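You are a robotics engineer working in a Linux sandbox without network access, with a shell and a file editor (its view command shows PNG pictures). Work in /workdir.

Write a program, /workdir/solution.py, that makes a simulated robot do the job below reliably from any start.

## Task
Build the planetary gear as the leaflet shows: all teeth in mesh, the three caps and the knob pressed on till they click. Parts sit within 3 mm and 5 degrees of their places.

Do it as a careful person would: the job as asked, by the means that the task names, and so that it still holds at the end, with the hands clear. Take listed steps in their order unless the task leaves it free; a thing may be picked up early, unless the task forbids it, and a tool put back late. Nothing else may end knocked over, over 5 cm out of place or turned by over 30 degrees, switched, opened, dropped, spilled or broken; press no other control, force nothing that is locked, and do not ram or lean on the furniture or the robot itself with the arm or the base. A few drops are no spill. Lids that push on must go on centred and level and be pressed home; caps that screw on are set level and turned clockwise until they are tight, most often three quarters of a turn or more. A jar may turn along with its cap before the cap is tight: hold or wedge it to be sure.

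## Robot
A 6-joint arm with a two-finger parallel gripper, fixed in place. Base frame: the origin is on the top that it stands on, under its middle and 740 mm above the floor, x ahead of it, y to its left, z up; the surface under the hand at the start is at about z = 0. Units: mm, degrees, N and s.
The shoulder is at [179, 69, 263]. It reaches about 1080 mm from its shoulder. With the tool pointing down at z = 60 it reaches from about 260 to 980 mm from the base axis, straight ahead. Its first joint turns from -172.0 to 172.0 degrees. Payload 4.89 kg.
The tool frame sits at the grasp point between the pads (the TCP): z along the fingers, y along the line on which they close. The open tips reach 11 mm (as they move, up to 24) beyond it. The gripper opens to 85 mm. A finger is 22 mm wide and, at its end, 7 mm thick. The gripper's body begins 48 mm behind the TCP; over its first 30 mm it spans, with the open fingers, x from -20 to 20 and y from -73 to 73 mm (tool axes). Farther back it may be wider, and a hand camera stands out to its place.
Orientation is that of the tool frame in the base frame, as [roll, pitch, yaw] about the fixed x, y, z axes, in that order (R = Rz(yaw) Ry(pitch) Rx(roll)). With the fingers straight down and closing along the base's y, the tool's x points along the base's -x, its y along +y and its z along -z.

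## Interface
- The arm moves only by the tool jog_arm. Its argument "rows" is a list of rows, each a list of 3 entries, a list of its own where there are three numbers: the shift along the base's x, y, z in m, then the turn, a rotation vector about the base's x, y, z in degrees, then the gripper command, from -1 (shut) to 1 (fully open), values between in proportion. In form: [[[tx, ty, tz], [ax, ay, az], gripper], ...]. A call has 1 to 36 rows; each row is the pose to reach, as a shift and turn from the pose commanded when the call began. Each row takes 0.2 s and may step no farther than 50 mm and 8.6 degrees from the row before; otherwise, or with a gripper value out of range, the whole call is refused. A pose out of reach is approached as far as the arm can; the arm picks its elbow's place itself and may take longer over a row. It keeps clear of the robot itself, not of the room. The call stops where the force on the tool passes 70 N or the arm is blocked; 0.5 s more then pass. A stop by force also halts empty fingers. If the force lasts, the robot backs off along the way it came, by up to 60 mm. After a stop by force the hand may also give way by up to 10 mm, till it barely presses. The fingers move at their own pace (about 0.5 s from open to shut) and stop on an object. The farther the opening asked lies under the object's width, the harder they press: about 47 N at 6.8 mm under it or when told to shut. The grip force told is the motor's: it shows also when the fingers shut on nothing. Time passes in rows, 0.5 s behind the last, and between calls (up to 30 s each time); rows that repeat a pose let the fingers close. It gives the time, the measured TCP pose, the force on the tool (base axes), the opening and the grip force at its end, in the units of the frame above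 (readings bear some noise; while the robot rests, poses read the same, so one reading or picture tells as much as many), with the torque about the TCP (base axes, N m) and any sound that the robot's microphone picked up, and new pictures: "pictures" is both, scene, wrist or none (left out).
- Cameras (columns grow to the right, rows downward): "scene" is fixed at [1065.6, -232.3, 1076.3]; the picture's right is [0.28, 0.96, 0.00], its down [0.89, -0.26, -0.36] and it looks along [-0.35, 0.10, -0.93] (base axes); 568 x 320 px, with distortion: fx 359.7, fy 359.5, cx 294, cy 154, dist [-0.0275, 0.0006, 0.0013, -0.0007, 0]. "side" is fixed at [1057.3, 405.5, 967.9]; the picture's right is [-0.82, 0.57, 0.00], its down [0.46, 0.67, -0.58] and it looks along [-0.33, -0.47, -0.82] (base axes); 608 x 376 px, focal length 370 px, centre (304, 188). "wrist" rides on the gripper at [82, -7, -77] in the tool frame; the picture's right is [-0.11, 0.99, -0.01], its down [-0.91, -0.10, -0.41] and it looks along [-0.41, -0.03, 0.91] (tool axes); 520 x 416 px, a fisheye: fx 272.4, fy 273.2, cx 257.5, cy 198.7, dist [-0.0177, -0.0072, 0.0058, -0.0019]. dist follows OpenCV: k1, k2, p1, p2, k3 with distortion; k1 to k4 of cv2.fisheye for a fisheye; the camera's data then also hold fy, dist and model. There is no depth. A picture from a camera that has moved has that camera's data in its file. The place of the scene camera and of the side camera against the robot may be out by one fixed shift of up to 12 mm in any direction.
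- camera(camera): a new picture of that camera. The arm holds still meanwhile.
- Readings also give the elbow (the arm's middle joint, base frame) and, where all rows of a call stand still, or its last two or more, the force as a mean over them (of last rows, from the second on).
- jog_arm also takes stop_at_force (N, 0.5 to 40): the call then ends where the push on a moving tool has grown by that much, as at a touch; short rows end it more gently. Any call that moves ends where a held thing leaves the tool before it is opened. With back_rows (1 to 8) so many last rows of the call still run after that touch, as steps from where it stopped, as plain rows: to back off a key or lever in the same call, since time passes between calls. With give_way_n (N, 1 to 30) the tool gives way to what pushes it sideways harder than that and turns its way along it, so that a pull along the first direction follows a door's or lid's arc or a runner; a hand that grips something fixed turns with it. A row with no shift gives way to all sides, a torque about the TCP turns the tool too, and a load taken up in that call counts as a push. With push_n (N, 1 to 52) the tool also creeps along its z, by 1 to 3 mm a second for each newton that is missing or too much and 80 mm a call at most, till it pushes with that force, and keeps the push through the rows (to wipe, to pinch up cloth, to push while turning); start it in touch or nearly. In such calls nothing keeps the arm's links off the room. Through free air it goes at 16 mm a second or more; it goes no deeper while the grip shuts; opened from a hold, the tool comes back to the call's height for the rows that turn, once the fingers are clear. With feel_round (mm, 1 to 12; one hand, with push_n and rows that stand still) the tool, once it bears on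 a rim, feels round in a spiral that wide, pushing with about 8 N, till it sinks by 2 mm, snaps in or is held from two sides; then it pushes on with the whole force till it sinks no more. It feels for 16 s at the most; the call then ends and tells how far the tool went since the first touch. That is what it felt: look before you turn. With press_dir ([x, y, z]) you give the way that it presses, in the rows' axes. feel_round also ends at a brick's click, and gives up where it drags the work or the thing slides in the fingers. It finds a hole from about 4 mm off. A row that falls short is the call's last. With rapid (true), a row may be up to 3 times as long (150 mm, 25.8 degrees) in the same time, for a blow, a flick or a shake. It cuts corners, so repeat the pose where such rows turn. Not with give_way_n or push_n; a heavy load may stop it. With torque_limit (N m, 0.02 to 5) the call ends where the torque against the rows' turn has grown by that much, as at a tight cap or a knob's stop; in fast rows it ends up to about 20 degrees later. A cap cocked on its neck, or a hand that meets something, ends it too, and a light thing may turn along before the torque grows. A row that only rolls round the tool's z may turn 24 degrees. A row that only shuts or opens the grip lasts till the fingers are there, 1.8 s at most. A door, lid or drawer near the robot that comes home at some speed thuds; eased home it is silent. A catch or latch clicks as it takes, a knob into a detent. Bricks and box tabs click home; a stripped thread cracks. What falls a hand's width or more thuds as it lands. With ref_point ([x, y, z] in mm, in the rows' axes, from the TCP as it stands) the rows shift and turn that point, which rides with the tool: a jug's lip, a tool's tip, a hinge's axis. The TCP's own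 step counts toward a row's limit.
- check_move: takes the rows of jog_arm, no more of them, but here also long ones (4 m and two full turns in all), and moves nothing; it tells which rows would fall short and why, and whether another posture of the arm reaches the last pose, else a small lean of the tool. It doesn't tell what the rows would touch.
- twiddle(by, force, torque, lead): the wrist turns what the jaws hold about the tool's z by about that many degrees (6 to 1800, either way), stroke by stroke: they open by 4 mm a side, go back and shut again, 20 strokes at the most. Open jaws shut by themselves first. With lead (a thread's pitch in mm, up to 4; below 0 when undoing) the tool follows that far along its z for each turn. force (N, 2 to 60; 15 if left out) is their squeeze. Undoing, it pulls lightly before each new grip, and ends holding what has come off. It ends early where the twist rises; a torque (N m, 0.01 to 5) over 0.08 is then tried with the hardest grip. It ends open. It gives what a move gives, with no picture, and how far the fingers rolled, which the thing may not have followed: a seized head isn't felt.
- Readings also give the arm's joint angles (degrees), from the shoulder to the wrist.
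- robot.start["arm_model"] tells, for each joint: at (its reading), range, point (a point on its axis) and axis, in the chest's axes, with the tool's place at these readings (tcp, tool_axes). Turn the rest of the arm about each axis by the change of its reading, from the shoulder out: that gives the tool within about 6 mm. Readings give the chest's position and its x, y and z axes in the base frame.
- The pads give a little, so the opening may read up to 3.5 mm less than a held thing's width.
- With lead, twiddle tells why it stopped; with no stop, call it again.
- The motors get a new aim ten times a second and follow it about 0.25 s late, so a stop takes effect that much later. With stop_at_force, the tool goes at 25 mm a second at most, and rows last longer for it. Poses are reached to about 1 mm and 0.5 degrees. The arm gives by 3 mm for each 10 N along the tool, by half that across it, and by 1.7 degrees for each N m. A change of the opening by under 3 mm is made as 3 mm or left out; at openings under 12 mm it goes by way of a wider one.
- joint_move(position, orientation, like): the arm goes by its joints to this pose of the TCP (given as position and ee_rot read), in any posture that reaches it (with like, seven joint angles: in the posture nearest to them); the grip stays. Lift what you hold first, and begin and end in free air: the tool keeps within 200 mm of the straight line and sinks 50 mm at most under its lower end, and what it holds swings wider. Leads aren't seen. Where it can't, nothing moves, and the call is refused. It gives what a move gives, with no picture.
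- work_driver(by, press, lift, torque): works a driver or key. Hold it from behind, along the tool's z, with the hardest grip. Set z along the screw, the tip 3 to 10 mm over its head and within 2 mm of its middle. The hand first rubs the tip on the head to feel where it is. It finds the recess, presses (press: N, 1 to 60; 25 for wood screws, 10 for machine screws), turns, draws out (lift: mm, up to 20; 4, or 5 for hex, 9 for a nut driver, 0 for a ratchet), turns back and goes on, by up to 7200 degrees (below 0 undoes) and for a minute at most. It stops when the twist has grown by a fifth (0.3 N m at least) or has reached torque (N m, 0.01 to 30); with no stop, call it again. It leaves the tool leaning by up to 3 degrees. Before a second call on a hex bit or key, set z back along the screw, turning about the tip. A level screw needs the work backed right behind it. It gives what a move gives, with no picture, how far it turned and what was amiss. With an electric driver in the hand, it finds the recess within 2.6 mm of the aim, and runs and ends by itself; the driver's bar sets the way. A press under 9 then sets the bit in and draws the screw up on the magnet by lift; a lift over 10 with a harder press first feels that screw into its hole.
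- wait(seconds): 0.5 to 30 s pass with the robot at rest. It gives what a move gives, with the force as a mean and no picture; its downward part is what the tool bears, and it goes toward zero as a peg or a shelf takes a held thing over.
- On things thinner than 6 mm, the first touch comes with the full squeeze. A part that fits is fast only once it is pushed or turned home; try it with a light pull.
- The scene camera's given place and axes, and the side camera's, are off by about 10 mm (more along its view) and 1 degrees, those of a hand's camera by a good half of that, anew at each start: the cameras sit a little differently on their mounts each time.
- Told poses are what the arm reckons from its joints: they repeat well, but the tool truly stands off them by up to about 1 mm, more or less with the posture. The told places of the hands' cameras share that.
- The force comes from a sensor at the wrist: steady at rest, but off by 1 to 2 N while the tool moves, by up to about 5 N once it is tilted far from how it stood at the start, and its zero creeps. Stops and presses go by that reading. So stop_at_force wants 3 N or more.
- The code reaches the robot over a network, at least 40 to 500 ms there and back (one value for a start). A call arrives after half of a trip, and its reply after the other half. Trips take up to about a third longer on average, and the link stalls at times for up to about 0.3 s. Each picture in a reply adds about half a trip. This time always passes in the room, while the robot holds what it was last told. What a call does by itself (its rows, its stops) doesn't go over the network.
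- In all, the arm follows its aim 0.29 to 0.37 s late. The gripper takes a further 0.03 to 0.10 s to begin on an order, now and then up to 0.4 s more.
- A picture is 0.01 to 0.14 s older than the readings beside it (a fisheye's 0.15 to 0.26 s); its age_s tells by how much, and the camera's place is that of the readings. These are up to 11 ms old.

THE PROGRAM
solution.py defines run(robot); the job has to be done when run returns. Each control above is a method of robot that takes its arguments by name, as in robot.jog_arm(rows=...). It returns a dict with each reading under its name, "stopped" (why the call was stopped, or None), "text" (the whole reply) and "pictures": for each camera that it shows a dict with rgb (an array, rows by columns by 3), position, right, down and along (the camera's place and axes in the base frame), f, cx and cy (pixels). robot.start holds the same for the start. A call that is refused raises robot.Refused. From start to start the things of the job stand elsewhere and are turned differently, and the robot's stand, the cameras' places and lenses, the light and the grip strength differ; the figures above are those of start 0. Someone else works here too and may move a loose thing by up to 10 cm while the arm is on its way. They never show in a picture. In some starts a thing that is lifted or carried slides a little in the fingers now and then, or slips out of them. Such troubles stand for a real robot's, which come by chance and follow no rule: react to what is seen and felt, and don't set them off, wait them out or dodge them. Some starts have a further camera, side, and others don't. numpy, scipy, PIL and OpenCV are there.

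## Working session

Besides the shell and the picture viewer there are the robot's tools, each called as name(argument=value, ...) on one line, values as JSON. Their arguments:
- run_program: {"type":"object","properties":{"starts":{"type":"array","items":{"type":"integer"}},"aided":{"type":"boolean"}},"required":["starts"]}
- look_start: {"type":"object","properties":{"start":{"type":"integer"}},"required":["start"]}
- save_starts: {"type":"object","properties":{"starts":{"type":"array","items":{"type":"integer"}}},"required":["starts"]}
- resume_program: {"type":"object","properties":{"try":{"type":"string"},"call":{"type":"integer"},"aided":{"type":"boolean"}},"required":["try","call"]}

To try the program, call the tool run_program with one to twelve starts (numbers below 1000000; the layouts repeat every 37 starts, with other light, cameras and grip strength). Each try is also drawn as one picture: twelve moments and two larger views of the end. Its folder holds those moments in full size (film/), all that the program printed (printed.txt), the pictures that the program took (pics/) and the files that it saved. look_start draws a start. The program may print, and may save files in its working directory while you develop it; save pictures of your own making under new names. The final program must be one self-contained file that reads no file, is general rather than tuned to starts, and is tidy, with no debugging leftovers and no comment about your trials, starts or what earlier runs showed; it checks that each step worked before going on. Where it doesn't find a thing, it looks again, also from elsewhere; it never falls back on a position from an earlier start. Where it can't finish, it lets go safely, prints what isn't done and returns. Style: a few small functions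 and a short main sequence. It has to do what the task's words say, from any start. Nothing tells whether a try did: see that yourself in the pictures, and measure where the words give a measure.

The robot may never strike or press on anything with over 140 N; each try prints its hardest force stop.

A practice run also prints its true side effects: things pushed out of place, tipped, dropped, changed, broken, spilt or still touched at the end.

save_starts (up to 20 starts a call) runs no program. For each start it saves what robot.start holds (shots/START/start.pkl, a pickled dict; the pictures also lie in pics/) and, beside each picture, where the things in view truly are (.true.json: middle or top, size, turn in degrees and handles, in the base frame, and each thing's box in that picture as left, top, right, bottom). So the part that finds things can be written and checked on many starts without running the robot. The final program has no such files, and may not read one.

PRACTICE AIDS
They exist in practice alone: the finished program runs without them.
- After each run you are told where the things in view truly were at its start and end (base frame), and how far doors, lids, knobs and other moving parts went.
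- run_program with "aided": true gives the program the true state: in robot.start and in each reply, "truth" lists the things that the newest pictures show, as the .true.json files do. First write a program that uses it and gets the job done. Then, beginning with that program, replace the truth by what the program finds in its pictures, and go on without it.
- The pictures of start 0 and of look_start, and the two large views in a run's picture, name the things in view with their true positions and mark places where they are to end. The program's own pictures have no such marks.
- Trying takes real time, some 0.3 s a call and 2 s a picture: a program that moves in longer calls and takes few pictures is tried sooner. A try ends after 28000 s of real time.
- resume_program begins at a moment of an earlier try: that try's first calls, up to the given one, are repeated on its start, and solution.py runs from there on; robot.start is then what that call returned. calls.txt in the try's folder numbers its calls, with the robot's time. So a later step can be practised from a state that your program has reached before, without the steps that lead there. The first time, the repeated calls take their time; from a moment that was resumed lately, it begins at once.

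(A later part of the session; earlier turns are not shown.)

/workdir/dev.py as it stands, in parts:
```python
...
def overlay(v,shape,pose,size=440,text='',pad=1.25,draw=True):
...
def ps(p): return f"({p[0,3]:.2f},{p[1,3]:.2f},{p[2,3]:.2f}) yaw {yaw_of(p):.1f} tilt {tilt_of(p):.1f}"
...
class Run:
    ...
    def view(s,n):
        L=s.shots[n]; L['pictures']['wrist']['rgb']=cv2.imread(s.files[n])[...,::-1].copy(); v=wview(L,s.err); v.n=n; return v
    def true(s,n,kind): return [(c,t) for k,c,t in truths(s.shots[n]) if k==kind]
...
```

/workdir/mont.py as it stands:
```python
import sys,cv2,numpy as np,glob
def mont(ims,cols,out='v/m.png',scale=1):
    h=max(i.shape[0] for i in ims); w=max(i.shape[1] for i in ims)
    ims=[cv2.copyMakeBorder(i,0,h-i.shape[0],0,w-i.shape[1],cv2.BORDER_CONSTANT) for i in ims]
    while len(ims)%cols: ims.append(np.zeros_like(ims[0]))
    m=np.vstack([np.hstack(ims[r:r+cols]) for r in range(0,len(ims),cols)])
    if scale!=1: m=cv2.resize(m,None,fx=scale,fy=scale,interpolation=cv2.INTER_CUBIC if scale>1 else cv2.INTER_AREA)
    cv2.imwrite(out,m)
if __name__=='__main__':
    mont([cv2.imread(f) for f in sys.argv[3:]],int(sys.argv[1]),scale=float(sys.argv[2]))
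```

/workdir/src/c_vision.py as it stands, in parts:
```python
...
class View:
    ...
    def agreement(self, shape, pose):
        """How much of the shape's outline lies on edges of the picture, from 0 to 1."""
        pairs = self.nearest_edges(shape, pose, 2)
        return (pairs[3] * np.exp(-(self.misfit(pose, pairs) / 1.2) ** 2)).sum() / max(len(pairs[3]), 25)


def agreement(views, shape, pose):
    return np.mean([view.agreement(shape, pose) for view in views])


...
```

```bash
cd /workdir && cat src/i_work.py; cat ex/log.py; cat build.sh; cat dev.py; cat summ.py; ls ex
```

```text
# ---------------------------------------------------------------- taking and fitting a part

# A step's part sits at a height on an axle or in the middle, and goes on from so far above.
Step = namedtuple("Step", "kind axle height entry")
STEPS = [Step("ring", None, 0, 48), *(Step("planet", axle, 0, 48) for axle in AXLE_ANGLES),
         Step("sun", None, 0, 27), Step("carrier", None, 27, 41),
         *(Step("cap", axle, 37, 11) for axle in AXLE_ANGLES), Step("knob", None, 58, 11)]

PRESSED = ("cap", "knob")

# How wide a part is where it is taken, how far out and up that is, and the hand's ways round.
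Grip = namedtuple("Grip", "width out up ways")
GRIPS = {"ring": Grip(18, 68.8, 11.5, (90, -90)), "planet": Grip(20, 0, 21.5, (0,)), "teeth": Grip(49, 0, 6, (0,)),
         "sun": Grip(14, 0, 35, (0, 15)), "carrier": Grip(18, 33, 7.5, (0, 180)),
         "cap": Grip(16, 0, 8.5, (0,)), "knob": Grip(45.5, 0, 15, (0,))}
LEANS = range(-56, 57, 8)
SPARE = 11   # how much wider than a part the fingers open


def is_toppled(kind, pose):
    return tilt_of(pose) > 30 and not GRIPS[kind].out


def grasp_on(grip, way, lean, aside, higher):
    """The tool's pose in the part's frame, leaning about the line on which the fingers close."""
    sine = np.sin(np.radians(lean))
    return (frame((grip.out, 0, grip.up), (0, 0, way))
            @ frame((aside - 9 * sine, 0, higher + 11 * abs(sine) - 6), (0, lean, 0))
            @ DOWN @ frame((0, 0, -tip_reach(grip.width))))


def plan_grasp(bench, step, pose, grip):
    """The tool's pose for the easiest grasp; where it can be, one that suits the seat as well."""
    arm, shape, hand = bench.arm, bench.shapes[step.kind], hand_balls(grip.width + 8)
    starts, seats, ways = alike(shape, pose), alike(shape, bench.place(step.axle, step.height)), grip.ways
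    if is_toppled(step.kind, pose):
        under = frame(apply(pose, (0, 0, grip.up)) - (0, 0, grip.up), (0, 0, bearing(pose[:, 2])))
        starts, seats, ways = [under @ spin(yaw) for yaw in range(0, 360, 15 if tilt_of(pose) > 168 else 180)], [], (0,)
    options = []
    for way, lean, aside, higher in product(ways, LEANS, (0, -6, 6), (0, 4.5)):
        grasp = grasp_on(grip, way, lean, aside, higher)
        cost = 4 * abs(aside) + 12 * higher + 8 * (way == 180)
        cost += min([250, *(arm.room.awkwardness(seat @ grasp, hand) for seat in seats[::len(seats) // 20 + 1])])
        options += [(cost + tilt_of(inv(pose) @ start @ grasp @ DOWN) * (0.5 if seats else 1.5), start @ grasp)
                    for start in starts]
    return arm.easiest(options, grip.width + SPARE, 30, f"the hand cannot get at the {step.kind}")


def take(bench, step):
    """Picks up the step's part."""
    arm, kind, shape = bench.arm, step.kind, bench.shapes[step.kind]
    pose, views = bench.find(kind)
    *sizes, ways = GRIPS["teeth" if kind == "planet" and tilt_of(pose) > 60 else kind]
    grip = Grip(*np.multiply(sizes, bench.scale), ways)
    grasp = inv(pose) @ plan_grasp(bench, step, pose, grip)
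    arm.room.loose += bench.posts(kind, pose)
    arm.opening = grip.width + 24
    lowest = moved_balls(pose @ grasp, hand_balls(grip.width))[:, 2].min()
    arm.travel(raised(pose @ grasp, apply(pose, shape.some_rims)[:, 2].max() - lowest + 16))
    close = arm.view()
    pose = refine([*views, close], shape, pose, (5, 5, 0.3, 0, 0, 5 * (not is_toppled(kind, pose))))
    log("  part", kind, views[0].n, close.n, ps(pose), round(agreement(views, shape, pose), 2), round(close.agreement(shape, pose), 2), truth(arm, kind, pose)); REC.append(("table", kind, views[0].n, close.n, pose)) #D
    if close.agreement(shape, pose) < 0.5 * min(agreement(views, shape, pose), 0.5):
        raise Trouble(f"the {kind} has moved")
    bench.fence_loose()
    close_on(arm, pose @ grasp, grip.width)
    arm.held = inv(arm.pose) @ pose
    arm.held[1, 3] = inv(grasp)[1, 3]
    arm.load = moved_balls(arm.held, at_height(shape.some_rims, 2))
    arm.rise(25 if norm(pose[:2, 3] - bench.plate[:2, 3]) > 50 + shape.radius else 60)
    if is_toppled(kind, pose):
        raise Trouble(f"the {kind} has to be stood upright first")
    check_hold(bench, kind, arm.view())


def close_on(arm, tool, width):
    """Goes down to a grasp and closes the fingers; one that fails is not tried again."""
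    arm.opening = width + SPARE
    arm.misses.append(tool)
    arm.line(raised(tool, arm.aim[2, 3] - tool[2, 3]))
    if not arm.line(tool, 5, stop_at_force=8):
        raise Trouble("the fingers met something beside the part")
    arm.grip(width - 9)
    log("  gripped", arm.gap, round(width, 1), arm.reply["grip_force"]) #D
    if not -3.5 < arm.gap - width < 2.5:
        arm.grip(width + SPARE)
        raise Trouble("the fingers did not get hold of the part")
    arm.misses.pop()


def check_hold(bench, kind, view):
    """Sees how the part sits in the fingers now; a round one finds its seat by feel."""
    arm, shape, pose = bench.arm, bench.shapes[kind], bench.arm.pose @ bench.arm.held
    if not arm.holding():
        raise Trouble("the part slipped out of the fingers")
    if kind in PRESSED:
        return
    droop = 3 * bool(GRIPS[kind].out)
    poses = [pose] if droop else turns_of(shape, pose @ spin(-shape.period / 2), 0.8)
    pose = search(view, shape, [raised(pose, -slide) for pose in poses for slide in (0, 3, 6, 9)], 4, 0.5)
    pose = refine([view], shape, pose, (3, 3, 3, droop, droop, 3), (6, 4, 3, 2, 2))
    log("  hold", view.n, step_between(arm.held, inv(arm.pose) @ pose), round(view.agreement(shape, pose), 2), arm.gap, arm.reply["grip_force"], truth(arm, kind, pose)); REC.append(("held", kind, view.n, arm.held, inv(arm.pose) @ pose)) #D
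    if view.agreement(shape, pose) < 0.6 * SURE[kind]:
        raise Trouble(f"the {kind} has shifted in the fingers")
    arm.held = inv(arm.pose) @ pose


def meshing_seat(bench, step, view):
    """The step's seat, turned so that its teeth fall between those of the gears already there."""
    seat = bench.place(step.axle, step.height)
    mate = {"planet": "ring", "sun": "planet"}.get(step.kind)
    phases = []
    for other, pose in bench.fitted.items():
        if other.kind == mate:
            pose, match = fit_upright(view, bench.shapes[mate], pose, 1)
            line = yaw_of(seat) + (other.axle if step.axle is None else step.axle)
            rolled = yaw_of(pose) - line if mate == "ring" else line + 180 - yaw_of(pose)
            phases.append(polar(match ** 2, (line - yaw_of(seat)) * TEETH[step.kind] + 180 + rolled * TEETH[mate]))
            log("  mate", ps(pose), round(match, 2), round(bearing(phases[-1]))) #D
    return seat @ spin(bearing(sum(phases)) / TEETH[step.kind]) if phases else seat


def carry(bench, step):
    """Brings the part over its seat, turned to fit; gives the seat."""
    arm, shape = bench.arm, bench.shapes[step.kind]
    hover = step.entry * bench.scale + 8
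    options = [(0, raised(seat @ inv(arm.held), 1.5)) for seat in alike(shape, bench.place(step.axle, step.height))]
    tool = arm.easiest(options, arm.gap + 6, hover, f"the {step.kind} has to be taken another way for its seat")
    arm.travel(raised(tool, hover - 1.5))
    view = arm.view()
    check_hold(bench, step.kind, view)
    seat = min(alike(shape, meshing_seat(bench, step, view)),
               key=lambda pose: norm(step_between(arm.pose @ arm.held, pose)[3:]))
    log("  plate seen", step_between(bench.plate, refine([view], bench.shapes["plate"], bench.plate, (2, 2, 2, 0, 0, 0)))[:3], to_posture(arm.pose)) #D
    arm.settle(raised(seat @ inv(arm.held), hover - 5))
    return seat


def lower(bench, step, seat):
    """Lets the part down on its seat, feeling for the way in where it catches."""
    arm, shape = bench.arm, bench.shapes[step.kind]

    def left():
        return (arm.pose @ arm.held)[2, 3] - seat[2, 3]

    arm.line(raised(seat @ inv(arm.held), -3), 2.6, stop_at_force=5)
    for attempt in range(4):
        log("  down", attempt, step_between(seat, arm.pose @ arm.held), arm.force, arm.gap, arm.clicked, (arm.stopped or "")[:60]) #D
        if left() < 2.5 or arm.clicked:
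            return
        if step.kind in ("planet", "sun") and left() < 16 and attempt % 2 == 0:
            start = raised(arm.pose @ arm.held, -2)
            turns = shape.period / 2 * np.sin(np.linspace(0, 2 * np.pi, 17)[1:])
            for turn in turns:
                arm.follow([start @ spin(turn) @ inv(arm.held)])
                if (arm.pose @ arm.held)[2, 3] < start[2, 3] + 0.8:
                    break
        else:
            arm.follow([arm.aim] * 2, push_n=12, feel_round=4, press_dir=[0, 0, -1])
            log("  felt", {k: v for k, v in arm.reply.items() if k not in STD}, arm.stopped, arm.force, step_between(seat, arm.pose @ arm.held)) #D
            arm.relax()
        arm.line(raised(arm.aim, -left() - 3), 2.6, stop_at_force=5)
    raise Trouble(f"the {step.kind} does not go down on its seat")


def let_go(arm, height):
    arm.relax()
    arm.grip(arm.gap + 8)
    arm.load = arm.load[:0]
    arm.rise(height)


def press_home(bench, step):
    """Presses on the part with the shut fingertips, harder and harder, until it clicks."""
    arm, shape = bench.arm, bench.shapes[step.kind]
    top = raised(bench.place(step.axle, step.height), shape.height + 1 + tip_reach(0))
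    tool = arm.easiest([(0, pose @ DOWN) for pose in alike(shape, top)], 0, 22, f"the {step.kind} is out of reach")
    arm.opening = 0
    arm.travel(raised(tool, 22))
    arm.line(raised(tool, -3), 2.6, stop_at_force=5)
    for _ in range(8):
        log("  press", step_between(tool, arm.pose)[:3], arm.force, arm.clicked) #D
        if arm.clicked or arm.force[2] > 54:
            break
        arm.push(3)
    arm.relax()
    arm.rise(25)
    if not arm.clicked:
        raise Trouble(f"the {step.kind} did not click")


def seated_pose(bench, step, view):
    """The pose of the step's part if the view shows it in its place, else None."""
    seat, shape = bench.place(step.axle, step.height), bench.shapes[step.kind]
    pose, match = fit_upright(view, shape, seat, 1)
    log("  seated", view.n, step_between(seat, pose)[:3], round(match, 2), truth(bench.arm, step.kind, seat)); REC.append(("seated", step.kind, view.n, seat, pose)) #D
    if step.kind == "cap":
        carrier_arm = bench.place(None, step.height) @ frame((*polar(25 * bench.scale, step.axle), 0))
        log("  darkness", view.light(raised(seat, shape.height), 5) / view.light(carrier_arm, 3)) #D
        match *= view.light(raised(seat, shape.height), 5) < 0.6 * view.light(carrier_arm, 3)
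    return pose if match > 0.65 * SURE[step.kind] and norm(step_between(seat, pose)[:3]) < 2.5 else None


def resting_grasps(bench):
    """Tool poses that set the load down on the freest spots beside the plate, and how far it then leans."""
    arm, options = bench.arm, []
    spots = np.array([bench.beside_plate(*place) for place in product((-60, 0, 60), range(-330, 331, 30))])
    room = distances([*arm.room.fixtures.values(), *arm.room.loose][1:], at_height(at_height(spots, 0), 0)).min(0)
    size = norm(arm.load[:, :3] - arm.load[:, :3].mean(0), axis=1).max()
    crowding = np.maximum(size + 55 - room, 0) + np.abs(norm(spots, axis=1) - 620) / 15
    for spot, yaw, lean in product(by_cost(zip(crowding, spots))[:6], range(0, 360, 30), LEANS):
        turn = spin(yaw) @ frame(turn=(0, lean, 0)) @ DOWN
        balls = moved_balls(turn, arm.hand())
        foot = (*moved_balls(turn, arm.load)[:, :2].mean(0), (balls[:, 2] - balls[:, 3]).min())
        options.append((3 * tilt_of(turn @ arm.held), frame(at_height(spot, bench.level + 2) - foot) @ turn))
    return options


def put_aside(bench):
    """Sets down what the hand still holds, as upright as it can, and lets go."""
    arm = bench.arm
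    arm.relax()
    if len(arm.load) and arm.holding():
        arm.rise(60)
        with suppress(Trouble):
            arm.travel(raised(arm.easiest(resting_grasps(bench), arm.gap + 8, 20, "there is no free spot"), 20))
        if arm.holding():
            drop = moved_balls(arm.pose, arm.load)[:, 2].min() - bench.level
            arm.line(raised(arm.aim, -drop - 4), 3, stop_at_force=5)
            log("  aside", arm.stopped, arm.force, tilt_of(arm.pose @ arm.held)) #D
    let_go(arm, 70)


def fit(bench, step):
    """Does one step of the leaflet, beginning it anew when something goes wrong."""
    arm = bench.arm
    for _ in range(10):
        log("STEP", step, arm.reply["t"]) #D
        arm.clicked = False
        try:
            take(bench, step)
            lower(bench, step, carry(bench, step))
            let_go(arm, 50)
        except Trouble as trouble:
            print(f"Going on with the {step.kind}: {trouble}.")
            log("TROUBLE", trouble, arm.reply["t"], arm.reply.get("heard")) #D
            put_aside(bench)
            bench.scan(arm.pose[:2, 3])
        view = arm.look_at(bench.place(step.axle, step.height)[:3, 3], 100, 30)
        pose = seated_pose(bench, step, view)
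        if pose is not None:
            if step.kind in PRESSED and not arm.clicked:
                press_home(bench, step)
            return bench.record(step, pose)
        bench.note(view)
    raise Trouble(f"the {step.kind} could not be fitted")


def run(robot):
    arm, todo = Arm(robot), list(STEPS)
    try:
        bench = Bench(arm)
        KEEP["bench"] = bench #D
        while todo:
            fit(bench, todo[0])
            todo.pop(0)
        print("The planetary gear is built.")
    except (Trouble, robot.Refused) as trouble:
        print(f"Stopped: {trouble}. Not fitted: {', '.join(step.kind for step in todo)}.")
    arm.rise(60)


import pickle,time,traceback
np.set_printoptions(suppress=True,precision=2,linewidth=190)
STD=('stopped','text','t','position','ee_rot','force','torque','finger_gap','grip_force','joint angles','elbow','chest position','chest axes','pictures','truth',"joints allow a turn about the tool's z of")
KN={'ring gear':'ring','planet gear':'planet','sun gear':'sun','planet carrier':'carrier','axle cap':'cap','drive knob':'knob'}
def ps(p): return f"({p[0,3]:.2f},{p[1,3]:.2f},{p[2,3]:.2f}) yaw {yaw_of(p):.1f} tilt {tilt_of(p):.1f}"
SHOTS=[]; REC=[]; KEEP={}; LOG=[]; CALLS=[]
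def log(*a): LOG.append(' '.join(str(x) for x in a))
def truth(arm,kind,p):
    T=[t for t in arm.reply.get('truth',[]) if KN.get(t['name'])==kind]
    if not T: return ''
    t=min(T,key=lambda t:norm(np.array(t['centre'])-p[:3,3])); c=np.array(t['centre'],float)
    if kind=='carrier': c[:2]+=polar(10.1*t['size'][0]/88.1,t['yaw']-90)
    return f"TRUE-EST {c-apply(p,(0,0,t['size'][2]/2))} yaw {t['yaw']} tilt {t['tilt']}"
_view=Arm.view
def _v(s):
    v=_view(s); v.n=len(SHOTS); SHOTS.append(s.reply); return v
Arm.view=_v
_read=Arm.read
def _r(s,L):
    _read(s,L); CALLS.append(f"{KEEP.get('n',0)} t {L['t']} {L['position']} {L['ee_rot']} F {L['force']} gap {L['finger_gap']} {L['grip_force']} {L.get('heard','')} {(L['stopped'] or '')[:70]} {'PIC%d'%len(SHOTS) if L.get('pictures') else ''}")
    if L.get('heard') or (L['stopped'] and 'changed' not in L['stopped']): log('   !',CALLS[-1])
Arm.read=_r
class Counted:
    def __init__(s,r): s.r=r; s.start=r.start; s.Refused=r.Refused
    def __getattr__(s,k):
        def f(**kw):
            KEEP['n']=KEEP.get('n',0)+1; return getattr(s.r,k)(**kw)
        return f
_run=run
def run(robot):
    t=time.process_time()
    try: _run(Counted(robot))
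    except Exception: log(traceback.format_exc()); print(traceback.format_exc()[-500:])
    finally:
        log('cpu',time.process_time()-t)
        open('log.txt','w').write('\n'.join(LOG)+'\n'); open('moves.txt','w').write('\n'.join(CALLS)+'\n'); b=KEEP.get('bench')
        for L in SHOTS: L['pictures']['wrist']['rgb']=None
        pickle.dump(dict(shots=SHOTS,rec=REC,**(dict(plate=b.plate,scale=b.scale,err=b.arm.mount_error,level=b.level,leaflet=b.leaflet,fixtures={k:v for k,v in b.arm.room.fixtures.items() if isinstance(k,str)}) if b else {})),open('rec.pkl','wb'))
#!/bin/bash
# build.sh dev|final
cd /workdir
if [ "$1" = final ]; then cat src/[a-y]_*.py | grep -v ' #D$' > solution.py; else cat src/[a-y]_*.py ex/log.py $2 > solution.py; fi
mkdir -p bak; tar czf bak/src_$(date +%d%H%M%S).tgz src
python3 -c "import solution"; wc -l solution.py
python3 lint.py
import glob,pickle,json,time,sys
import numpy as np
np.set_printoptions(suppress=True,precision=2,linewidth=170)
for f in sorted(glob.glob('/workdir/src/[a-y]_*.py')): exec(compile(open(f).read(),f,'exec'))
from mont import mont
def toolof(L):
    M=frame(L['position']); M[:3,:3]=Rotation.from_euler('xyz',L['ee_rot'],degrees=True).as_matrix(); return M
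def wview(L,err=np.eye(4)): return View(L['pictures']['wrist'],toolof(L),L['finger_gap'],err)
def overlay(v,shape,pose,size=440,text='',pad=1.25,draw=True):
    pts,px,n=v.outline(shape,pose); allp=v.pixels(apply(pose,shape.rims[:,:3]))
    c=(allp.max(0)+allp.min(0))/2; r=(allp.max(0)-allp.min(0)).max()/2*pad+4; k=2*r/size
    img=np.asarray(v.lens['rgb'])[...,::-1].copy(); e=cv2.morphologyEx(v.clear,cv2.MORPH_GRADIENT,np.ones((2,2)))>0
    if draw: img[e]=(255,0,255)
    im=cv2.warpAffine(img,np.array([[k,0,c[0]-r],[0,k,c[1]-r]]),(size,size),flags=cv2.INTER_CUBIC|cv2.WARP_INVERSE_MAP)
    if draw:
        for p in (px-c+r)/k: cv2.circle(im,(int(round(p[0])),int(round(p[1]))),1,(0,255,0),-1)
    cv2.putText(im,text,(3,14),0,.5,(0,0,255),1); return im
def ps(p): return f"({p[0,3]:.2f},{p[1,3]:.2f},{p[2,3]:.2f}) yaw {yaw_of(p):.1f} tilt {tilt_of(p):.1f}"
KN={'ring gear':'ring','planet gear':'planet','sun gear':'sun','planet carrier':'carrier','axle cap':'cap','drive knob':'knob','gear leaflet':'leaflet'}
def truths(L):
    out=[]
    for t in L.get('truth',[]):
        if t['name'] not in KN: continue
        k=KN[t['name']]; c=np.array(t['centre'],float)
        if k=='carrier': c[:2]+=polar(10.1*t['size'][0]/88.1,t['yaw']-90)
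        out.append((k,c,t))
    return out
class Run:
    def __init__(s,name):
        s.d=glob.glob(f'/workdir/runs/{name}')[0]; s.R=pickle.load(open(s.d+'/rec.pkl','rb')); s.__dict__.update(s.R)
        s.files=sorted(glob.glob(s.d+'/pics/*wrist.png'))
        if len(s.files)==len(s.shots)+1: s.files=s.files[1:]
        assert len(s.files)==len(s.shots),(len(s.files),len(s.shots))
        s.shapes=kit_shapes(s.scale)
    def view(s,n):
        L=s.shots[n]; L['pictures']['wrist']['rgb']=cv2.imread(s.files[n])[...,::-1].copy(); v=wview(L,s.err); v.n=n; return v
    def true(s,n,kind): return [(c,t) for k,c,t in truths(s.shots[n]) if k==kind]
ALL=['012_start0']+[f'013_start{i}' for i in range(1,13)]+[f'014_start{i}' for i in range(13,25)]+[f'015_start{i}' for i in range(25,37)]
def crop(v,c,r,size=220,text=''):
    p=v.pixels(np.array(c,float)); k=2*r*v.lens['f']/norm(v.pose[:3,3]-c)/size
    im=cv2.warpAffine(np.asarray(v.lens['rgb'])[...,::-1].copy(),np.array([[k,0,p[0]-k*size/2],[0,k,p[1]-k*size/2]]),(size,size),flags=cv2.INTER_CUBIC|cv2.WARP_INVERSE_MAP)
    cv2.putText(im,text,(3,14),0,.45,(0,0,255),1); return im
import sys,glob,re
for d in sorted(glob.glob(f'runs/{sys.argv[1]}_*'),key=lambda d:int(d.split('start')[1])):
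    try: L=open(d+'/log.txt').read().splitlines()
    except: print(d,'no log'); continue
    P=open(d+'/printed.txt').read().strip().splitlines()
    print(d[5:],'|',P[-1][:110] if P else '','| felt',sum('  felt' in l for l in L),L[-1][:8])
    st=''
    for i,l in enumerate(L):
        if l.startswith('STEP'): st=re.search(r"kind='(\w+)', axle=(\w+)",l).group(1,2)
        if l.startswith('TROUBLE') and len(sys.argv)>2: print('     ',*st,l[8:].replace('; the commanded pose is now the measured one','').replace('the arm did not get there ','')[:110])
arm0.py
cal1.py
cam.py
e1.py
e2.py
e3.py
e4.py
e5.py
e6.py
e7.py
fit.py
lib0.py
log.py
plates.pkl
x33.npy
```

```bash
cd /workdir && cut -c1-230 runs/017_start1/log.txt | head -90
```

```text
plate guess [760. 170.] 0.6056334506717531 (742.98,188.44,4.53) yaw 85.1 tilt 0.0
leaflet (543.93,251.99,-5.00) yaw 173.1 tilt 0.0 404.3482875739487 1
plate (746.84,186.60,4.34) yaw 175.5 tilt 0.0 0.9939625089351873 [-2.9  -1.01  3.36 -0.2  -0.28 -0.44] [0.6  0.64 0.66 0.61 0.64 0.64]
leaflet (555.48,259.29,-7.09) yaw 172.9 tilt 0.0 410.6785596221368 7
  loose 1 ring(682,-174)1.5 knob(912,558)1.4 sun(685,31)1.4 planet(807,624)1.4 planet(784,319)1.4 planet(626,331)1.4 cap(873,51)1.4 cap(760,49)1.4 cap(900,238)1.4 carrier(679,501)1.2
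  loose 8 knob(911,556)1.5 planet(806,623)1.4 planet(783,317)1.4 planet(624,329)1.4 cap(899,235)1.5 carrier(677,500)1.3 ring(682,-174)1.5 sun(685,31)1.4 cap(873,51)1.4 cap(760,49)1.4
  loose 9 ring(683,-172)1.5 sun(687,33)1.3 cap(874,53)1.5 cap(762,51)1.5 knob(911,556)1.5 planet(806,623)1.4 planet(783,317)1.4 planet(624,329)1.4 cap(899,235)1.5 carrier(677,500)1.3
STEP Step(kind='ring', axle=None, height=0, entry=48) 65.5
  loose 10 ring(684,-172)1.5 sun(687,33)1.3 cap(874,53)1.5 cap(762,51)1.5 knob(911,556)1.5 planet(806,623)1.4 planet(783,317)1.4 planet(624,329)1.4 cap(899,235)1.5 carrier(677,500)1.3
  examine 10 (683.57,-172.09,-7.09) yaw 6.1 tilt 0.0 0.36
  chosen 9 [ -31.16  468.22    1.45   -0.      0.   -127.26] 0
  part ring 10 11 (684.10,-171.60,-6.67) yaw 6.2 tilt 0.0 0.32 0.36 TRUE-EST [-1.1  -0.4  -0.33] yaw 49.0 tilt 0
  gripped 17.6 17.9 30.2
  hold 12 [-0.39 -0.43 -0.17 -0.09 -0.26  0.67] 0.45 17.6 30.5 TRUE-EST [-1.7   0.23 -0.48] yaw 49.0 tilt 0
  chosen 25 [   0.13  539.74   13.58    0.25    0.03 -137.42] 0
  hold 13 [-0.27  0.55 -0.31 -0.07 -0.12 -0.06] 0.43 17.6 30.5 TRUE-EST [-0.14 -0.57 -1.05] yaw 91.0 tilt 0
  plate seen [0.22 0.7  0.35] [   0.17  538.7    66.92    0.5    -0.05 -137.53]
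  down 0 [ 0.31  0.42  2.56 -0.13  0.1   0.2 ] [-0.8 -0.3 -1.8] 17.6 False stopped in row 21: the force on the tool changed by as much 
   ! 50 t 106.1 [702.5, 137.2, 34.0] [179.7, -0.1, -43.1] F [-1.8, -1.5, 0.3] gap 17.6 30.0  stopped in row 2: it sank and bears again, or is held from two sides;  
  felt {'mean force': [-1.71, -0.37, 5.96], 'the tool went since the first touch': [1.1, 0.8, -0.3], 'stopped in row 2': 'it sank and bears again, or is held from two sides; the commanded pose is now the measured one'} stopped in 
  down 1 [ 1.76  0.64  0.19 -0.36  0.44 -0.5 ] [-1.7 -1.3  0.2] 17.6 False stopped in row 2: the force on the tool changed by as much a
  seated 14 [0.47 0.32 0.  ] 0.33 TRUE-EST [0.16 0.4  0.66] yaw 91.0 tilt 0
STEP Step(kind='planet', axle=0, height=0, entry=48) 115.0
  loose 15 planet(623,331)1.3 planet(784,319)1.3 sun(687,33)1.3 cap(874,53)1.5 cap(762,51)1.5 knob(911,556)1.5 planet(806,623)1.4 cap(899,235)1.5 carrier(677,500)1.3
  examine 15 (783.55,318.79,-7.09) yaw 18.9 tilt 0.0 0.41
  chosen 11 [ 16.54 694.07  14.04  -2.17  -7.7  -74.24] 0
  part planet 15 16 (783.35,319.24,-5.89) yaw 19.0 tilt 0.0 0.35 0.34 TRUE-EST [-0.35 -0.24 -1.11] yaw 43.0 tilt 0
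  gripped 19.2 19.9 37.6
  hold 17 [-1.15 -0.44  0.85 -0.01 -0.    0.08] 0.38 19.2 38.1 TRUE-EST [-0.48 -1.16 -0.21] yaw 43.0 tilt 0
  chosen 45 [  5.02 596.29  38.28  -7.99  -0.29  -2.74] 0
   ! 69 t 136.6 [709.5, 193.7, 110.3] [180.0, -7.9, -170.3] F [-1.3, -1.5, -1.0] gap 11.1 0.1  stopped in row 14: the held thing left the tool; the commanded pose is 
TROUBLE the part slipped out of the fingers 136.6 None
  loose 18 sun(686,31)1.4 planet(736,218)1.4 planet(626,331)1.4 carrier(679,501)1.3 cap(873,51)1.5 cap(761,49)1.4 cap(901,237)1.4 knob(911,556)1.5 planet(806,623)1.4
  seated 19 [-0.06  0.4   0.  ] 0.07 TRUE-EST [24.29 28.27 -0.34] yaw 66.0 tilt 0
  loose 19 sun(685,30)1.3 planet(625,333)1.3 cap(761,49)1.4 planet(737,220)1.2 carrier(679,501)1.3 cap(873,51)1.5 cap(901,237)1.4 knob(911,556)1.5 planet(806,623)1.4
STEP Step(kind='planet', axle=0, height=0, entry=48) 148.3
  loose 20 planet(624,332)1.3 cap(760,49)1.4 planet(731,217)1.2 sun(685,30)1.3 carrier(679,501)1.3 cap(873,51)1.5 cap(901,237)1.4 knob(911,556)1.5 planet(806,623)1.4
  examine 20 (730.57,216.77,-7.09) yaw 17.7 tilt 0.0 0.21
  any way (737.61,222.77,11.90) yaw -61.1 tilt 91.0 0.13 TRUE-EST [3.26 3.7  5.32] yaw 66.0 tilt 0
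  loose 24 planet(626,331)1.3 planet(741,205)1.2 cap(760,49)1.4 sun(685,30)1.3 carrier(679,501)1.3 cap(873,51)1.5 cap(901,237)1.4 knob(911,556)1.5 planet(806,623)1.4
  examine 24 (625.65,331.01,-7.09) yaw 12.7 tilt 0.0 0.41
  chosen 7 [ 15.44 542.86  13.96  -2.12   7.71  74.56] 0
  part planet 24 25 (625.73,330.52,-6.04) yaw 12.7 tilt 0.0 0.35 0.33 TRUE-EST [ 0.27  0.48 -0.96] yaw 61.0 tilt 0
  gripped 19.7 19.9 30.5
  hold 26 [-1.   -0.09  0.91  0.02 -0.   -0.14] 0.4 19.7 30.6 TRUE-EST [ 0.22  1.08 -0.43] yaw 61.0 tilt 0
  chosen 56 [  5.01 595.78  37.74  -7.79  -0.32  -2.33] 0
  hold 27 [ 0.54 -0.31 -0.39 -0.   -0.    0.01] 0.37 19.7 30.2 TRUE-EST [-0.63  0.46 -0.78] yaw 127.0 tilt 0
  mate (748.44,186.52,4.34) yaw 176.6 tilt 0.0 0.39 -136
  plate seen [ 0.64 -0.29  0.6 ] [  4.97 596.1   92.23  -7.8   -0.19  -2.11]
  down 0 [ 0.86 -0.01 24.44  0.1  -0.   -0.11] [-0.7  0.2 -2. ] 19.7 False stopped in row 13: the force on the tool changed by as much 
   ! 110 t 215.2 [709.5, 189.2, 60.1] [179.5, -8.2, 178.7] F [-2.3, 0.3, 0.4] gap 19.7 30.2  stopped in row 2: it sank and bears again, or is held from two sides;  
  felt {'mean force': [-0.96, -1.28, 6.49], 'the tool went since the first touch': [0.4, -0.7, -0.2], 'stopped in row 2': 'it sank and bears again, or is held from two sides; the commanded pose is now the measured one'} stopped in
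  down 1 [ 0.85 -0.43 14.35  0.51  0.29  0.33] [-1.8  0.1 -0.7] 19.7 False stopped in row 4: the force on the tool changed by as much a
   ! 113 t 223.1 [708.3, 189.8, 59.7] [179.7, -7.0, 178.7] F [-1.2, -0.8, -0.8] gap 19.7 30.6  stopped in row 2: it sank and bears again, or is held from two sides;  
  felt {'mean force': [-2.15, -0.36, 6.05], 'the tool went since the first touch': [-1.3, 0.4, -0.2], 'stopped in row 2': 'it sank and bears again, or is held from two sides; the commanded pose is now the measured one'} stopped in
  down 2 [ 0.61 -0.2  14.12  0.28 -0.91  0.36] [-1.1  0.1 -0.5] 19.7 False stopped in row 3: the force on the tool changed by as much a
  down 3 [ 1.   -0.35 12.52  0.21 -1.    4.78] [ 1.  -1.6 -0.7] 19.7 False stopped in row 3: the force on the tool changed by as much a
   ! 124 t 240.8 [709.7, 189.3, 57.7] [179.1, -7.5, -176.6] F [-1.5, 0.5, 0.3] gap 19.7 29.6  stopped in row 2: it sank and bears again, or is held from two sides;  
  felt {'mean force': [-1.34, -0.6, 6.78], 'the tool went since the first touch': [0.7, -0.5, 0.0], 'stopped in row 2': 'it sank and bears again, or is held from two sides; the commanded pose is now the measured one'} stopped in r
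TROUBLE the planet does not go down on its seat 243.4 None
  chosen 4 [-24.31 583.38  28.02  -7.96   0.79   5.63] 0
  aside stopped in row 10: the force on the tool changed by as much as was asked; the commanded pose now lies on the row's line, as far along as the tool got [-1.3 -0.1 -1. ] 0.3594773360362978
  loose 28 sun(687,33)1.4 planet(706,-142)1.4 planet(737,229)1.3 cap(875,54)1.5 cap(901,240)1.4 cap(762,52)1.4 carrier(679,501)1.3 knob(911,556)1.5 planet(806,623)1.4
  seated 29 [0.39 0.06 0.  ] 0.08 TRUE-EST [24.29 27.27 -0.34] yaw 65.0 tilt 0
  loose 29 sun(685,30)1.3 cap(761,49)1.4 planet(737,219)1.2 planet(706,-142)1.4 cap(875,54)1.5 cap(901,240)1.4 carrier(679,501)1.3 knob(911,556)1.5 planet(806,623)1.4
STEP Step(kind='planet', axle=0, height=0, entry=48) 265.3
  loose 30 cap(760,49)1.4 planet(731,216)1.2 sun(685,30)1.3 planet(706,-142)1.4 cap(875,54)1.5 cap(901,240)1.4 carrier(679,501)1.3 knob(911,556)1.5 planet(806,623)1.4
  examine 30 (730.96,216.49,-7.09) yaw 17.0 tilt 0.0 0.2
  any way (737.53,222.83,12.75) yaw -52.7 tilt 94.1 0.14 TRUE-EST [3.36 2.56 5.18] yaw 65.0 tilt 0
  loose 34 planet(706,-141)1.3 cap(760,49)1.4 planet(731,216)1.2 sun(685,30)1.3 cap(875,54)1.5 cap(901,240)1.4 carrier(679,501)1.3 knob(911,556)1.5 planet(806,623)1.4
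  examine 34 (706.42,-141.45,-7.09) yaw 3.9 tilt 0.0 0.44
  chosen 4 [-30.36 534.59   6.19  -1.23  15.95  85.54] 0
  part planet 34 35 (705.97,-141.78,-6.07) yaw 3.9 tilt 0.0 0.35 0.31 TRUE-EST [ 0.03  0.78 -0.93] yaw 100.0 tilt 0
  gripped 19.7 19.9 29.2
  hold 36 [-1.19 -0.28  0.89 -0.01  0.    0.04] 0.36 19.7 28.9 TRUE-EST [ 0.64  1.44 -0.44] yaw 100.0 tilt 0
  chosen 54 [  7.44 630.81  43.05 -14.36  -6.67 -23.69] 0
  hold 37 [ 0.47 -0.07 -0.48  0.06 -0.   -0.2 ] 0.35 19.7 29.0 TRUE-EST [-1.04 -0.42 -1.23] yaw -112.0 tilt 0
  mate (747.90,186.15,4.34) yaw 178.3 tilt 0.0 0.41 -64
  plate seen [0.92 0.08 0.67] [  7.41 631.05  97.98 -14.5   -6.59 -23.57]
  down 0 [ 1.12  0.05 16.67 -0.11 -0.62  0.35] [-0.1 -0.4 -1.9] 19.7 False stopped in row 16: the force on the tool changed by as much 
   ! 172 t 337.8 [709.9, 190.7, 60.1] [179.3, -15.2, -152.5] F [-1.1, 2.0, -0.1] gap 19.7 28.6  stopped in row 2: it sank and bears again, or is held from two sides;  
  felt {'mean force': [-1.03, 0.49, 6.48], 'the tool went since the first touch': [0.0, -0.7, -0.5], 'stopped in row 2': 'it sank and bears again, or is held from two sides; the commanded pose is now the measured one'} stopped in 
  down 1 [ 0.85 -0.01 13.85  1.01 -0.26 -0.17] [-1.4  0.9 -0.3] 19.7 False stopped in row 3: the force on the tool changed by as much a
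   ! 175 t 347.5 [709.6, 190.5, 60.2] [179.0, -14.6, -152.3] F [-2.2, 0.9, -0.1] gap 19.2 29.2  stopped in row 2: it sank and bears again, or is held from two sides;  
  felt {'mean force': [-2.06, 1.1, 6.8], 'the tool went since the first touch': [-0.1, -0.3, 0.0], 'stopped in row 2': 'it sank and bears again, or is held from two sides; the commanded pose is now the measured one'} stopped in ro
  down 2 [ 0.94 -0.09 13.83  1.58 -0.52 -0.07] [-1.4  0.1 -1.2] 19.2 False stopped in row 4: the force on the tool changed by as much a
  down 3 [ 1.43  0.52 11.72  1.62 -0.76  8.68] [ 0.8  2.  -0.8] 19.2 False stopped in row 3: the force on the tool changed by as much a
   ! 185 t 363.9 [710.0, 191.8, 58.3] [179.4, -15.2, -143.6] F [-1.8, -1.2, 0.0] gap 19.2 27.9  stopped in row 2: it sank and bears again, or is held from two sides;  
  felt {'mean force': [-1.94, 0.44, 6.5], 'the tool went since the first touch': [0.3, 0.6, 0.2], 'stopped in row 2': 'it sank and bears again, or is held from two sides; the commanded pose is now the measured one'} stopped in row
TROUBLE the planet does not go down on its seat 366.4 None
```

```bash
cd /workdir && grep -n "STEP\|TROUBLE" runs/017_start28/log.txt | cut -c1-200; awk '/kind=.cap/{f=1} f' runs/017_start28/log.txt | cut -c1-260 | head -80
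```

```text
8:STEP Step(kind='ring', axle=None, height=0, entry=48) 57.5
23:STEP Step(kind='planet', axle=0, height=0, entry=48) 103.3
37:STEP Step(kind='planet', axle=120, height=0, entry=48) 145.1
53:STEP Step(kind='planet', axle=240, height=0, entry=48) 182.9
69:STEP Step(kind='sun', axle=None, height=0, entry=27) 228.0
84:STEP Step(kind='carrier', axle=None, height=27, entry=41) 264.6
89:TROUBLE the carrier has moved 273.9 None
93:STEP Step(kind='carrier', axle=None, height=27, entry=41) 285.4
102:TROUBLE the part slipped out of the fingers 306.9 None
106:STEP Step(kind='carrier', axle=None, height=27, entry=41) 317.6
122:TROUBLE no carrier is in sight 409.3 None
126:STEP Step(kind='carrier', axle=None, height=27, entry=41) 422.7
141:STEP Step(kind='cap', axle=0, height=37, entry=11) 459.6
150:TROUBLE the part slipped out of the fingers 477.9 None
155:STEP Step(kind='cap', axle=0, height=37, entry=11) 489.3
176:STEP Step(kind='cap', axle=120, height=37, entry=11) 548.5
199:STEP Step(kind='cap', axle=240, height=37, entry=11) 613.7
217:TROUBLE no cap is in sight 722.0 None
222:STEP Step(kind='cap', axle=240, height=37, entry=11) 733.5
240:TROUBLE no cap is in sight 834.2 None
245:STEP Step(kind='cap', axle=240, height=37, entry=11) 847.7
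263:TROUBLE no cap is in sight 953.8 None
268:STEP Step(kind='cap', axle=240, height=37, entry=11) 967.1
286:TROUBLE no cap is in sight 1071.3 None
291:STEP Step(kind='cap', axle=240, height=37, entry=11) 1083.1
309:TROUBLE no cap is in sight 1188.4 None
314:STEP Step(kind='cap', axle=240, height=37, entry=11) 1200.0
332:TROUBLE no cap is in sight 1304.9 None
337:STEP Step(kind='cap', axle=240, height=37, entry=11) 1318.3
355:TROUBLE no cap is in sight 1422.9 None
360:STEP Step(kind='cap', axle=240, height=37, entry=11) 1436.3
378:TROUBLE no cap is in sight 1537.7 None
383:STEP Step(kind='cap', axle=240, height=37, entry=11) 1551.1
401:TROUBLE no cap is in sight 1653.7 None
406:STEP Step(kind='cap', axle=240, height=37, entry=11) 1667.0
424:TROUBLE no cap is in sight 1767.8 None
STEP Step(kind='cap', axle=0, height=37, entry=11) 459.6
  loose 67 cap(562,151)1.4 cap(838,-119)1.5 knob(595,305)1.5 cap(943,139)1.4
  examine 67 (562.37,150.79,-7.77) yaw -3.4 tilt 0.0 0.8
  ends [67] [1.03 0.8 ]
  chosen 23 [  1.25 480.05  17.77 -15.95   1.28   4.48] 0
  part cap 67 68 (562.61,151.10,-6.53) yaw -4.7 tilt 0.0 0.67 0.52 TRUE-EST [ 0.39  0.9  -0.97] yaw -85.0 tilt 0
  gripped 14.8 15.4 38.4
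  chosen 66 [ 10.13 645.28  65.77 -15.3    4.37  14.86] 0
   ! 285 t 477.9 [614.4, 185.5, 77.1] [-180.0, -16.0, 175.2] F [-0.2, 0.6, 0.1] gap 6.1 0.1  stopped in row 3: the held thing left the tool; the commanded pose is  
TROUBLE the part slipped out of the fingers 477.9 None
  loose 70 knob(595,305)1.5 cap(944,139)1.4 cap(601,158)1.4 carrier(761,277)0.9 cap(838,-119)1.5
  seated 71 [ 0.3  -0.05  0.  ] 0.2 TRUE-EST [ -95.38 -111.79  -46.4 ] yaw 76.0 tilt 90
  darkness 0.9385207
  loose 71 cap(602,161)1.2 knob(595,305)1.5 cap(944,139)1.4 cap(838,-119)1.5
STEP Step(kind='cap', axle=0, height=37, entry=11) 489.3
  loose 72 cap(601,159)1.2 knob(595,305)1.5 cap(944,139)1.4 cap(838,-119)1.5
  examine 72 (600.66,158.93,-7.77) yaw 0.0 tilt 0.0 0.23
  any way (600.94,157.60,4.25) yaw -84.4 tilt 176.9 0.28 TRUE-EST [-0.34  0.39  3.24] yaw 76.0 tilt 90
  loose 76 cap(942,138)1.4 cap(601,159)1.2 knob(595,305)1.5 cap(838,-119)1.5
  examine 76 (941.55,137.72,-7.77) yaw -0.1 tilt 0.0 0.8
  ends [76] [1.04 0.8 ]
  chosen 16 [   1.94  761.77  -13.02    5.47   -5.84 -133.25] 0
  part cap 76 77 (941.42,137.77,-6.44) yaw 1.9 tilt 0.0 0.78 0.46 TRUE-EST [-0.42  0.23 -1.06] yaw -27.0 tilt 0
  gripped 14.8 15.4 36.8
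  chosen 71 [  13.4   552.25   32.8     6.77   -4.28 -146.44] 0
  plate seen [-0.04 -0.09  0.77] [  13.45  554.     50.15    6.43   -4.42 -146.39]
  down 0 [ 0.84 -0.37  0.76  0.15 -0.16 -0.04] [ 0.5 -0.4  2.5] 15.2 False stopped in row 7: the force on the tool changed by as much a
  seated 80 [ 0.13  0.17 -0.  ] 0.45 TRUE-EST [-0.38  0.21  0.6 ] yaw -1.0 tilt 0
  darkness 0.3975992
  chosen 49 [ 11.8  578.09  57.26   0.    -0.   -73.06] 0
  press [0.12 0.11 0.54] [0.  0.1 1.7] False
  press [0.52 0.21 0.34] [-1.  -0.2  7.4] False
  press [ 0.82  0.11 -0.06] [-3.7 -1.2 13.6] False
   ! 332 t 546.4 [696.9, 270.0, 77.5] [179.8, 0.0, -95.1] F [-5.8, -1.6, 18.5] gap 0.0 37.5 snap  
  press [ 0.52  0.21 -0.76] [-5.8 -1.6 18.5] True
STEP Step(kind='cap', axle=120, height=37, entry=11) 548.5
  loose 81 cap(600,155)1.2 knob(595,305)1.5 cap(838,-119)1.5
  examine 81 (600.04,154.74,-7.77) yaw -0.9 tilt 0.0 0.32
  any way (600.85,157.60,4.48) yaw -94.5 tilt 176.5 0.27 TRUE-EST [-0.27  0.22  3.  ] yaw 76.0 tilt 90
  loose 85 cap(837,-120)1.4 cap(600,155)1.2 knob(595,305)1.5
  examine 85 (837.33,-120.43,-7.77) yaw -0.0 tilt 0.0 0.82
  ends [85] [1.02 0.8 ]
  chosen 15 [ -20.77  690.77    4.7    -4.69    6.48 -126.02] 0
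  part cap 85 86 (837.12,-120.43,-7.23) yaw 0.3 tilt 0.0 0.8 0.58 TRUE-EST [-0.12  0.43 -0.27] yaw 23.0 tilt 0
  gripped 14.8 15.4 35.3
  chosen 68 [   5.13  622.06   49.5    -2.8     7.6  -110.26] 0
  plate seen [-0.45  0.04  1.  ] [   5.12  622.42   66.47   -2.78    7.72 -109.87]
  down 0 [ 0.   -0.28  1.14 -0.5  -0.34  0.09] [-0.2 -0.3  0.9] 14.8 False stopped in row 7: the force on the tool changed by as much a
  seated 89 [-0.07  0.3  -0.  ] 0.55 TRUE-EST [-0.57  0.06  0.59] yaw 34.0 tilt 0
  darkness 0.4659916
  chosen 51 [   7.88  616.7    57.26    0.     -0.   -106.98] 0
  press [-0.07  0.16  0.53] [-0.2  0.1  1.9] False
  press [0.03 0.26 0.43] [-2.  -0.5  7.3] False
  press [0.13 0.26 0.23] [-4.6 -0.8 14.3] False
  press [ 0.03  0.36 -0.17] [-5.9 -1.  19.7] False
  press [ 0.43  0.46 -0.57] [-6.7 -1.3 24.2] False
   ! 378 t 611.6 [752.1, 231.5, 77.1] [-180.0, 0.1, -64.9] F [-7.7, -1.9, 29.7] gap 0.0 36.6 snap  
  press [ 0.53  0.56 -1.17] [-7.7 -1.9 29.7] True
STEP Step(kind='cap', axle=240, height=37, entry=11) 613.7
  loose 90 cap(600,157)1.2 knob(595,305)1.5
  examine 90 (600.40,156.51,-7.77) yaw 0.0 tilt 0.0 0.17
  any way (601.75,157.78,-10.12) yaw 55.4 tilt 3.4 0.28 TRUE-EST [-0.33  0.37  2.64] yaw 76.0 tilt 90
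  loose 94 knob(595,304)1.5 cap(601,156)1.4
  loose 95 knob(595,304)1.5 cap(601,156)1.4
  loose 96 knob(593,307)1.4 cap(600,154)1.3
  loose 97 knob(593,307)1.4 cap(600,154)1.3
  loose 98 knob(593,307)1.4 cap(600,154)1.3
  loose 99 knob(593,305)1.5 carrier(729,292)1.0 cap(600,154)1.3
  loose 100 knob(596,303)1.3 cap(600,154)1.3
  examine 100 (572.77,312.87,-7.77) yaw 0.0 tilt 0.0 0.09
  any way (560.48,307.38,21.22) yaw 82.8 tilt 82.4 0.15 TRUE-EST [129.14 -36.58  23.78] yaw -1.0 tilt 0
  loose 104 knob(596,303)1.3 cap(600,154)1.3
  loose 105 knob(596,303)1.3 cap(600,154)1.3
  loose 106 knob(596,302)1.5 cap(602,155)1.3 carrier(754,249)1.0
  loose 107 knob(595,305)1.5 cap(600,157)1.3 carrier(757,286)0.9
  loose 108 cap(601,161)1.4 knob(595,305)1.5 carrier(757,286)0.9
TROUBLE no cap is in sight 722.0 None
  loose 109 cap(601,162)1.4 knob(595,305)1.5 carrier(757,286)0.9
  seated 110 [-1.5   0.35 -0.  ] 0.1 TRUE-EST [-60.63 -28.17  -0.4 ] yaw -1.0 tilt 0
  darkness 0.83430177
```

```bash
cd /workdir && cat mont.py && cat > t19.py <<'E'
from dev import *
R=Run('017_start28')
ims=[]
for e in [e for e in R.rec if e[0]=='any'][:5]:
    _,kind,ns,seen,pose,fx=e
    print(kind,ns,ps(seen),ps(pose),R.true(ns[0],kind))
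    for n in ns:
        v=R.view(n); ims.append(overlay(v,R.shapes[kind],pose,260,f'{n} {v.agreement(R.shapes[kind],pose):.2f}',pad=1.8))
mont(ims,4)
E
OMP_NUM_THREADS=1 python3 t19.py | cut -c1-600
```

```text
import sys,cv2,numpy as np,glob
def mont(ims,cols,out='v/m.png',scale=1):
    h=max(i.shape[0] for i in ims); w=max(i.shape[1] for i in ims)
    ims=[cv2.copyMakeBorder(i,0,h-i.shape[0],0,w-i.shape[1],cv2.BORDER_CONSTANT) for i in ims]
    while len(ims)%cols: ims.append(np.zeros_like(ims[0]))
    m=np.vstack([np.hstack(ims[r:r+cols]) for r in range(0,len(ims),cols)])
    if scale!=1: m=cv2.resize(m,None,fx=scale,fy=scale,interpolation=cv2.INTER_CUBIC if scale>1 else cv2.INTER_AREA)
    cv2.imwrite(out,m)
if __name__=='__main__':
    mont([cv2.imread(f) for f in sys.argv[3:]],int(sys.argv[1]),scale=float(sys.argv[2]))
carrier [49, 50, 51, 52] (613.10,256.12,-7.77) yaw 0.0 tilt 0.0 (620.52,244.69,19.01) yaw 162.3 tilt 73.1 [(array([684.89, 469.68,  -3.  ]), {'name': 'planet carrier', 'centre': [677.0, 475.0, -3.0], 'size': [83.0, 75.0, 10.0], 'yaw': 56.0, 'tilt': 0, 'foot_top_z': [-8.0, 2.0]})]
cap [72, 73, 74, 75] (600.66,158.93,-7.77) yaw 0.0 tilt 0.0 (600.94,157.60,4.25) yaw -84.4 tilt 176.9 [(array([601., 158.,   0.]), {'name': 'axle cap', 'centre': [601.0, 158.0, 0.0], 'size': [15.0, 15.0, 15.0], 'yaw': 76.0, 'tilt': 90, 'foot_top_z': [-11.0, 10.0]}), (array([941., 138.,   0.]), {'name': 'axle cap', 'centre': [941.0, 138.0, 0.0], 'size': [15.0, 15.0, 15.0], 'yaw': -27.0, 'tilt': 0, 'foot_top_z': [-8.0, 7.0]}), (array([ 837., -120.,    0.]), {'name': 'axle cap', 'centre': [837.0, -120.0, 0.0], 'size': [15.0, 15.0, 15.0], 'yaw': 23.0, 'tilt': 0, 'foot_top_z': [-8.0, 7.0]})]
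cap [81, 82, 83, 84] (600.04,154.74,-7.77) yaw -0.9 tilt 0.0 (600.85,157.60,4.48) yaw -94.5 tilt 176.5 [(array([601., 158.,   0.]), {'name': 'axle cap', 'centre': [601.0, 158.0, 0.0], 'size': [15.0, 15.0, 15.0], 'yaw': 76.0, 'tilt': 90, 'foot_top_z': [-11.0, 10.0]}), (array([697., 270.,  46.]), {'name': 'axle cap', 'centre': [697.0, 270.0, 46.0], 'size': [15.0, 15.0, 15.0], 'yaw': -1.0, 'tilt': 0, 'foot_top_z': [39.0, 54.0]}), (array([ 837., -120.,    0.]), {'name': 'axle cap', 'centre': [837.0, -120.0, 0.0], 'size': [15.0, 15.0, 15.0], 'yaw': 23.0, 'tilt': 0, 'foot_top_z': [-8.0, 7.0]})]
cap [90, 91, 92, 93] (600.40,156.51,-7.77) yaw 0.0 tilt 0.0 (601.75,157.78,-10.12) yaw 55.4 tilt 3.4 [(array([601., 158.,   0.]), {'name': 'axle cap', 'centre': [601.0, 158.0, 0.0], 'size': [15.0, 15.0, 15.0], 'yaw': 76.0, 'tilt': 90, 'foot_top_z': [-11.0, 10.0]}), (array([697., 270.,  46.]), {'name': 'axle cap', 'centre': [697.0, 270.0, 46.0], 'size': [15.0, 15.0, 15.0], 'yaw': -1.0, 'tilt': 0, 'foot_top_z': [39.0, 54.0]}), (array([751., 231.,  46.]), {'name': 'axle cap', 'centre': [751.0, 231.0, 46.0], 'size': [15.0, 15.0, 15.0], 'yaw': 34.0, 'tilt': 0, 'foot_top_z': [39.0, 54.0]})]
cap [100, 101, 102, 103] (572.77,312.87,-7.77) yaw 0.0 tilt 0.0 (560.48,307.38,21.22) yaw 82.8 tilt 82.4 [(array([601., 158.,   0.]), {'name': 'axle cap', 'centre': [601.0, 158.0, 0.0], 'size': [15.0, 15.0, 15.0], 'yaw': 76.0, 'tilt': 90, 'foot_top_z': [-11.0, 10.0]}), (array([697., 270.,  46.]), {'name': 'axle cap', 'centre': [697.0, 270.0, 46.0], 'size': [15.0, 15.0, 15.0], 'yaw': -1.0, 'tilt': 0, 'foot_top_z': [39.0, 54.0]}), (array([751., 231.,  46.]), {'name': 'axle cap', 'centre': [751.0, 231.0, 46.0], 'size': [15.0, 15.0, 15.0], 'yaw': 34.0, 'tilt': 0, 'foot_top_z': [39.0, 54.0]})]
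```

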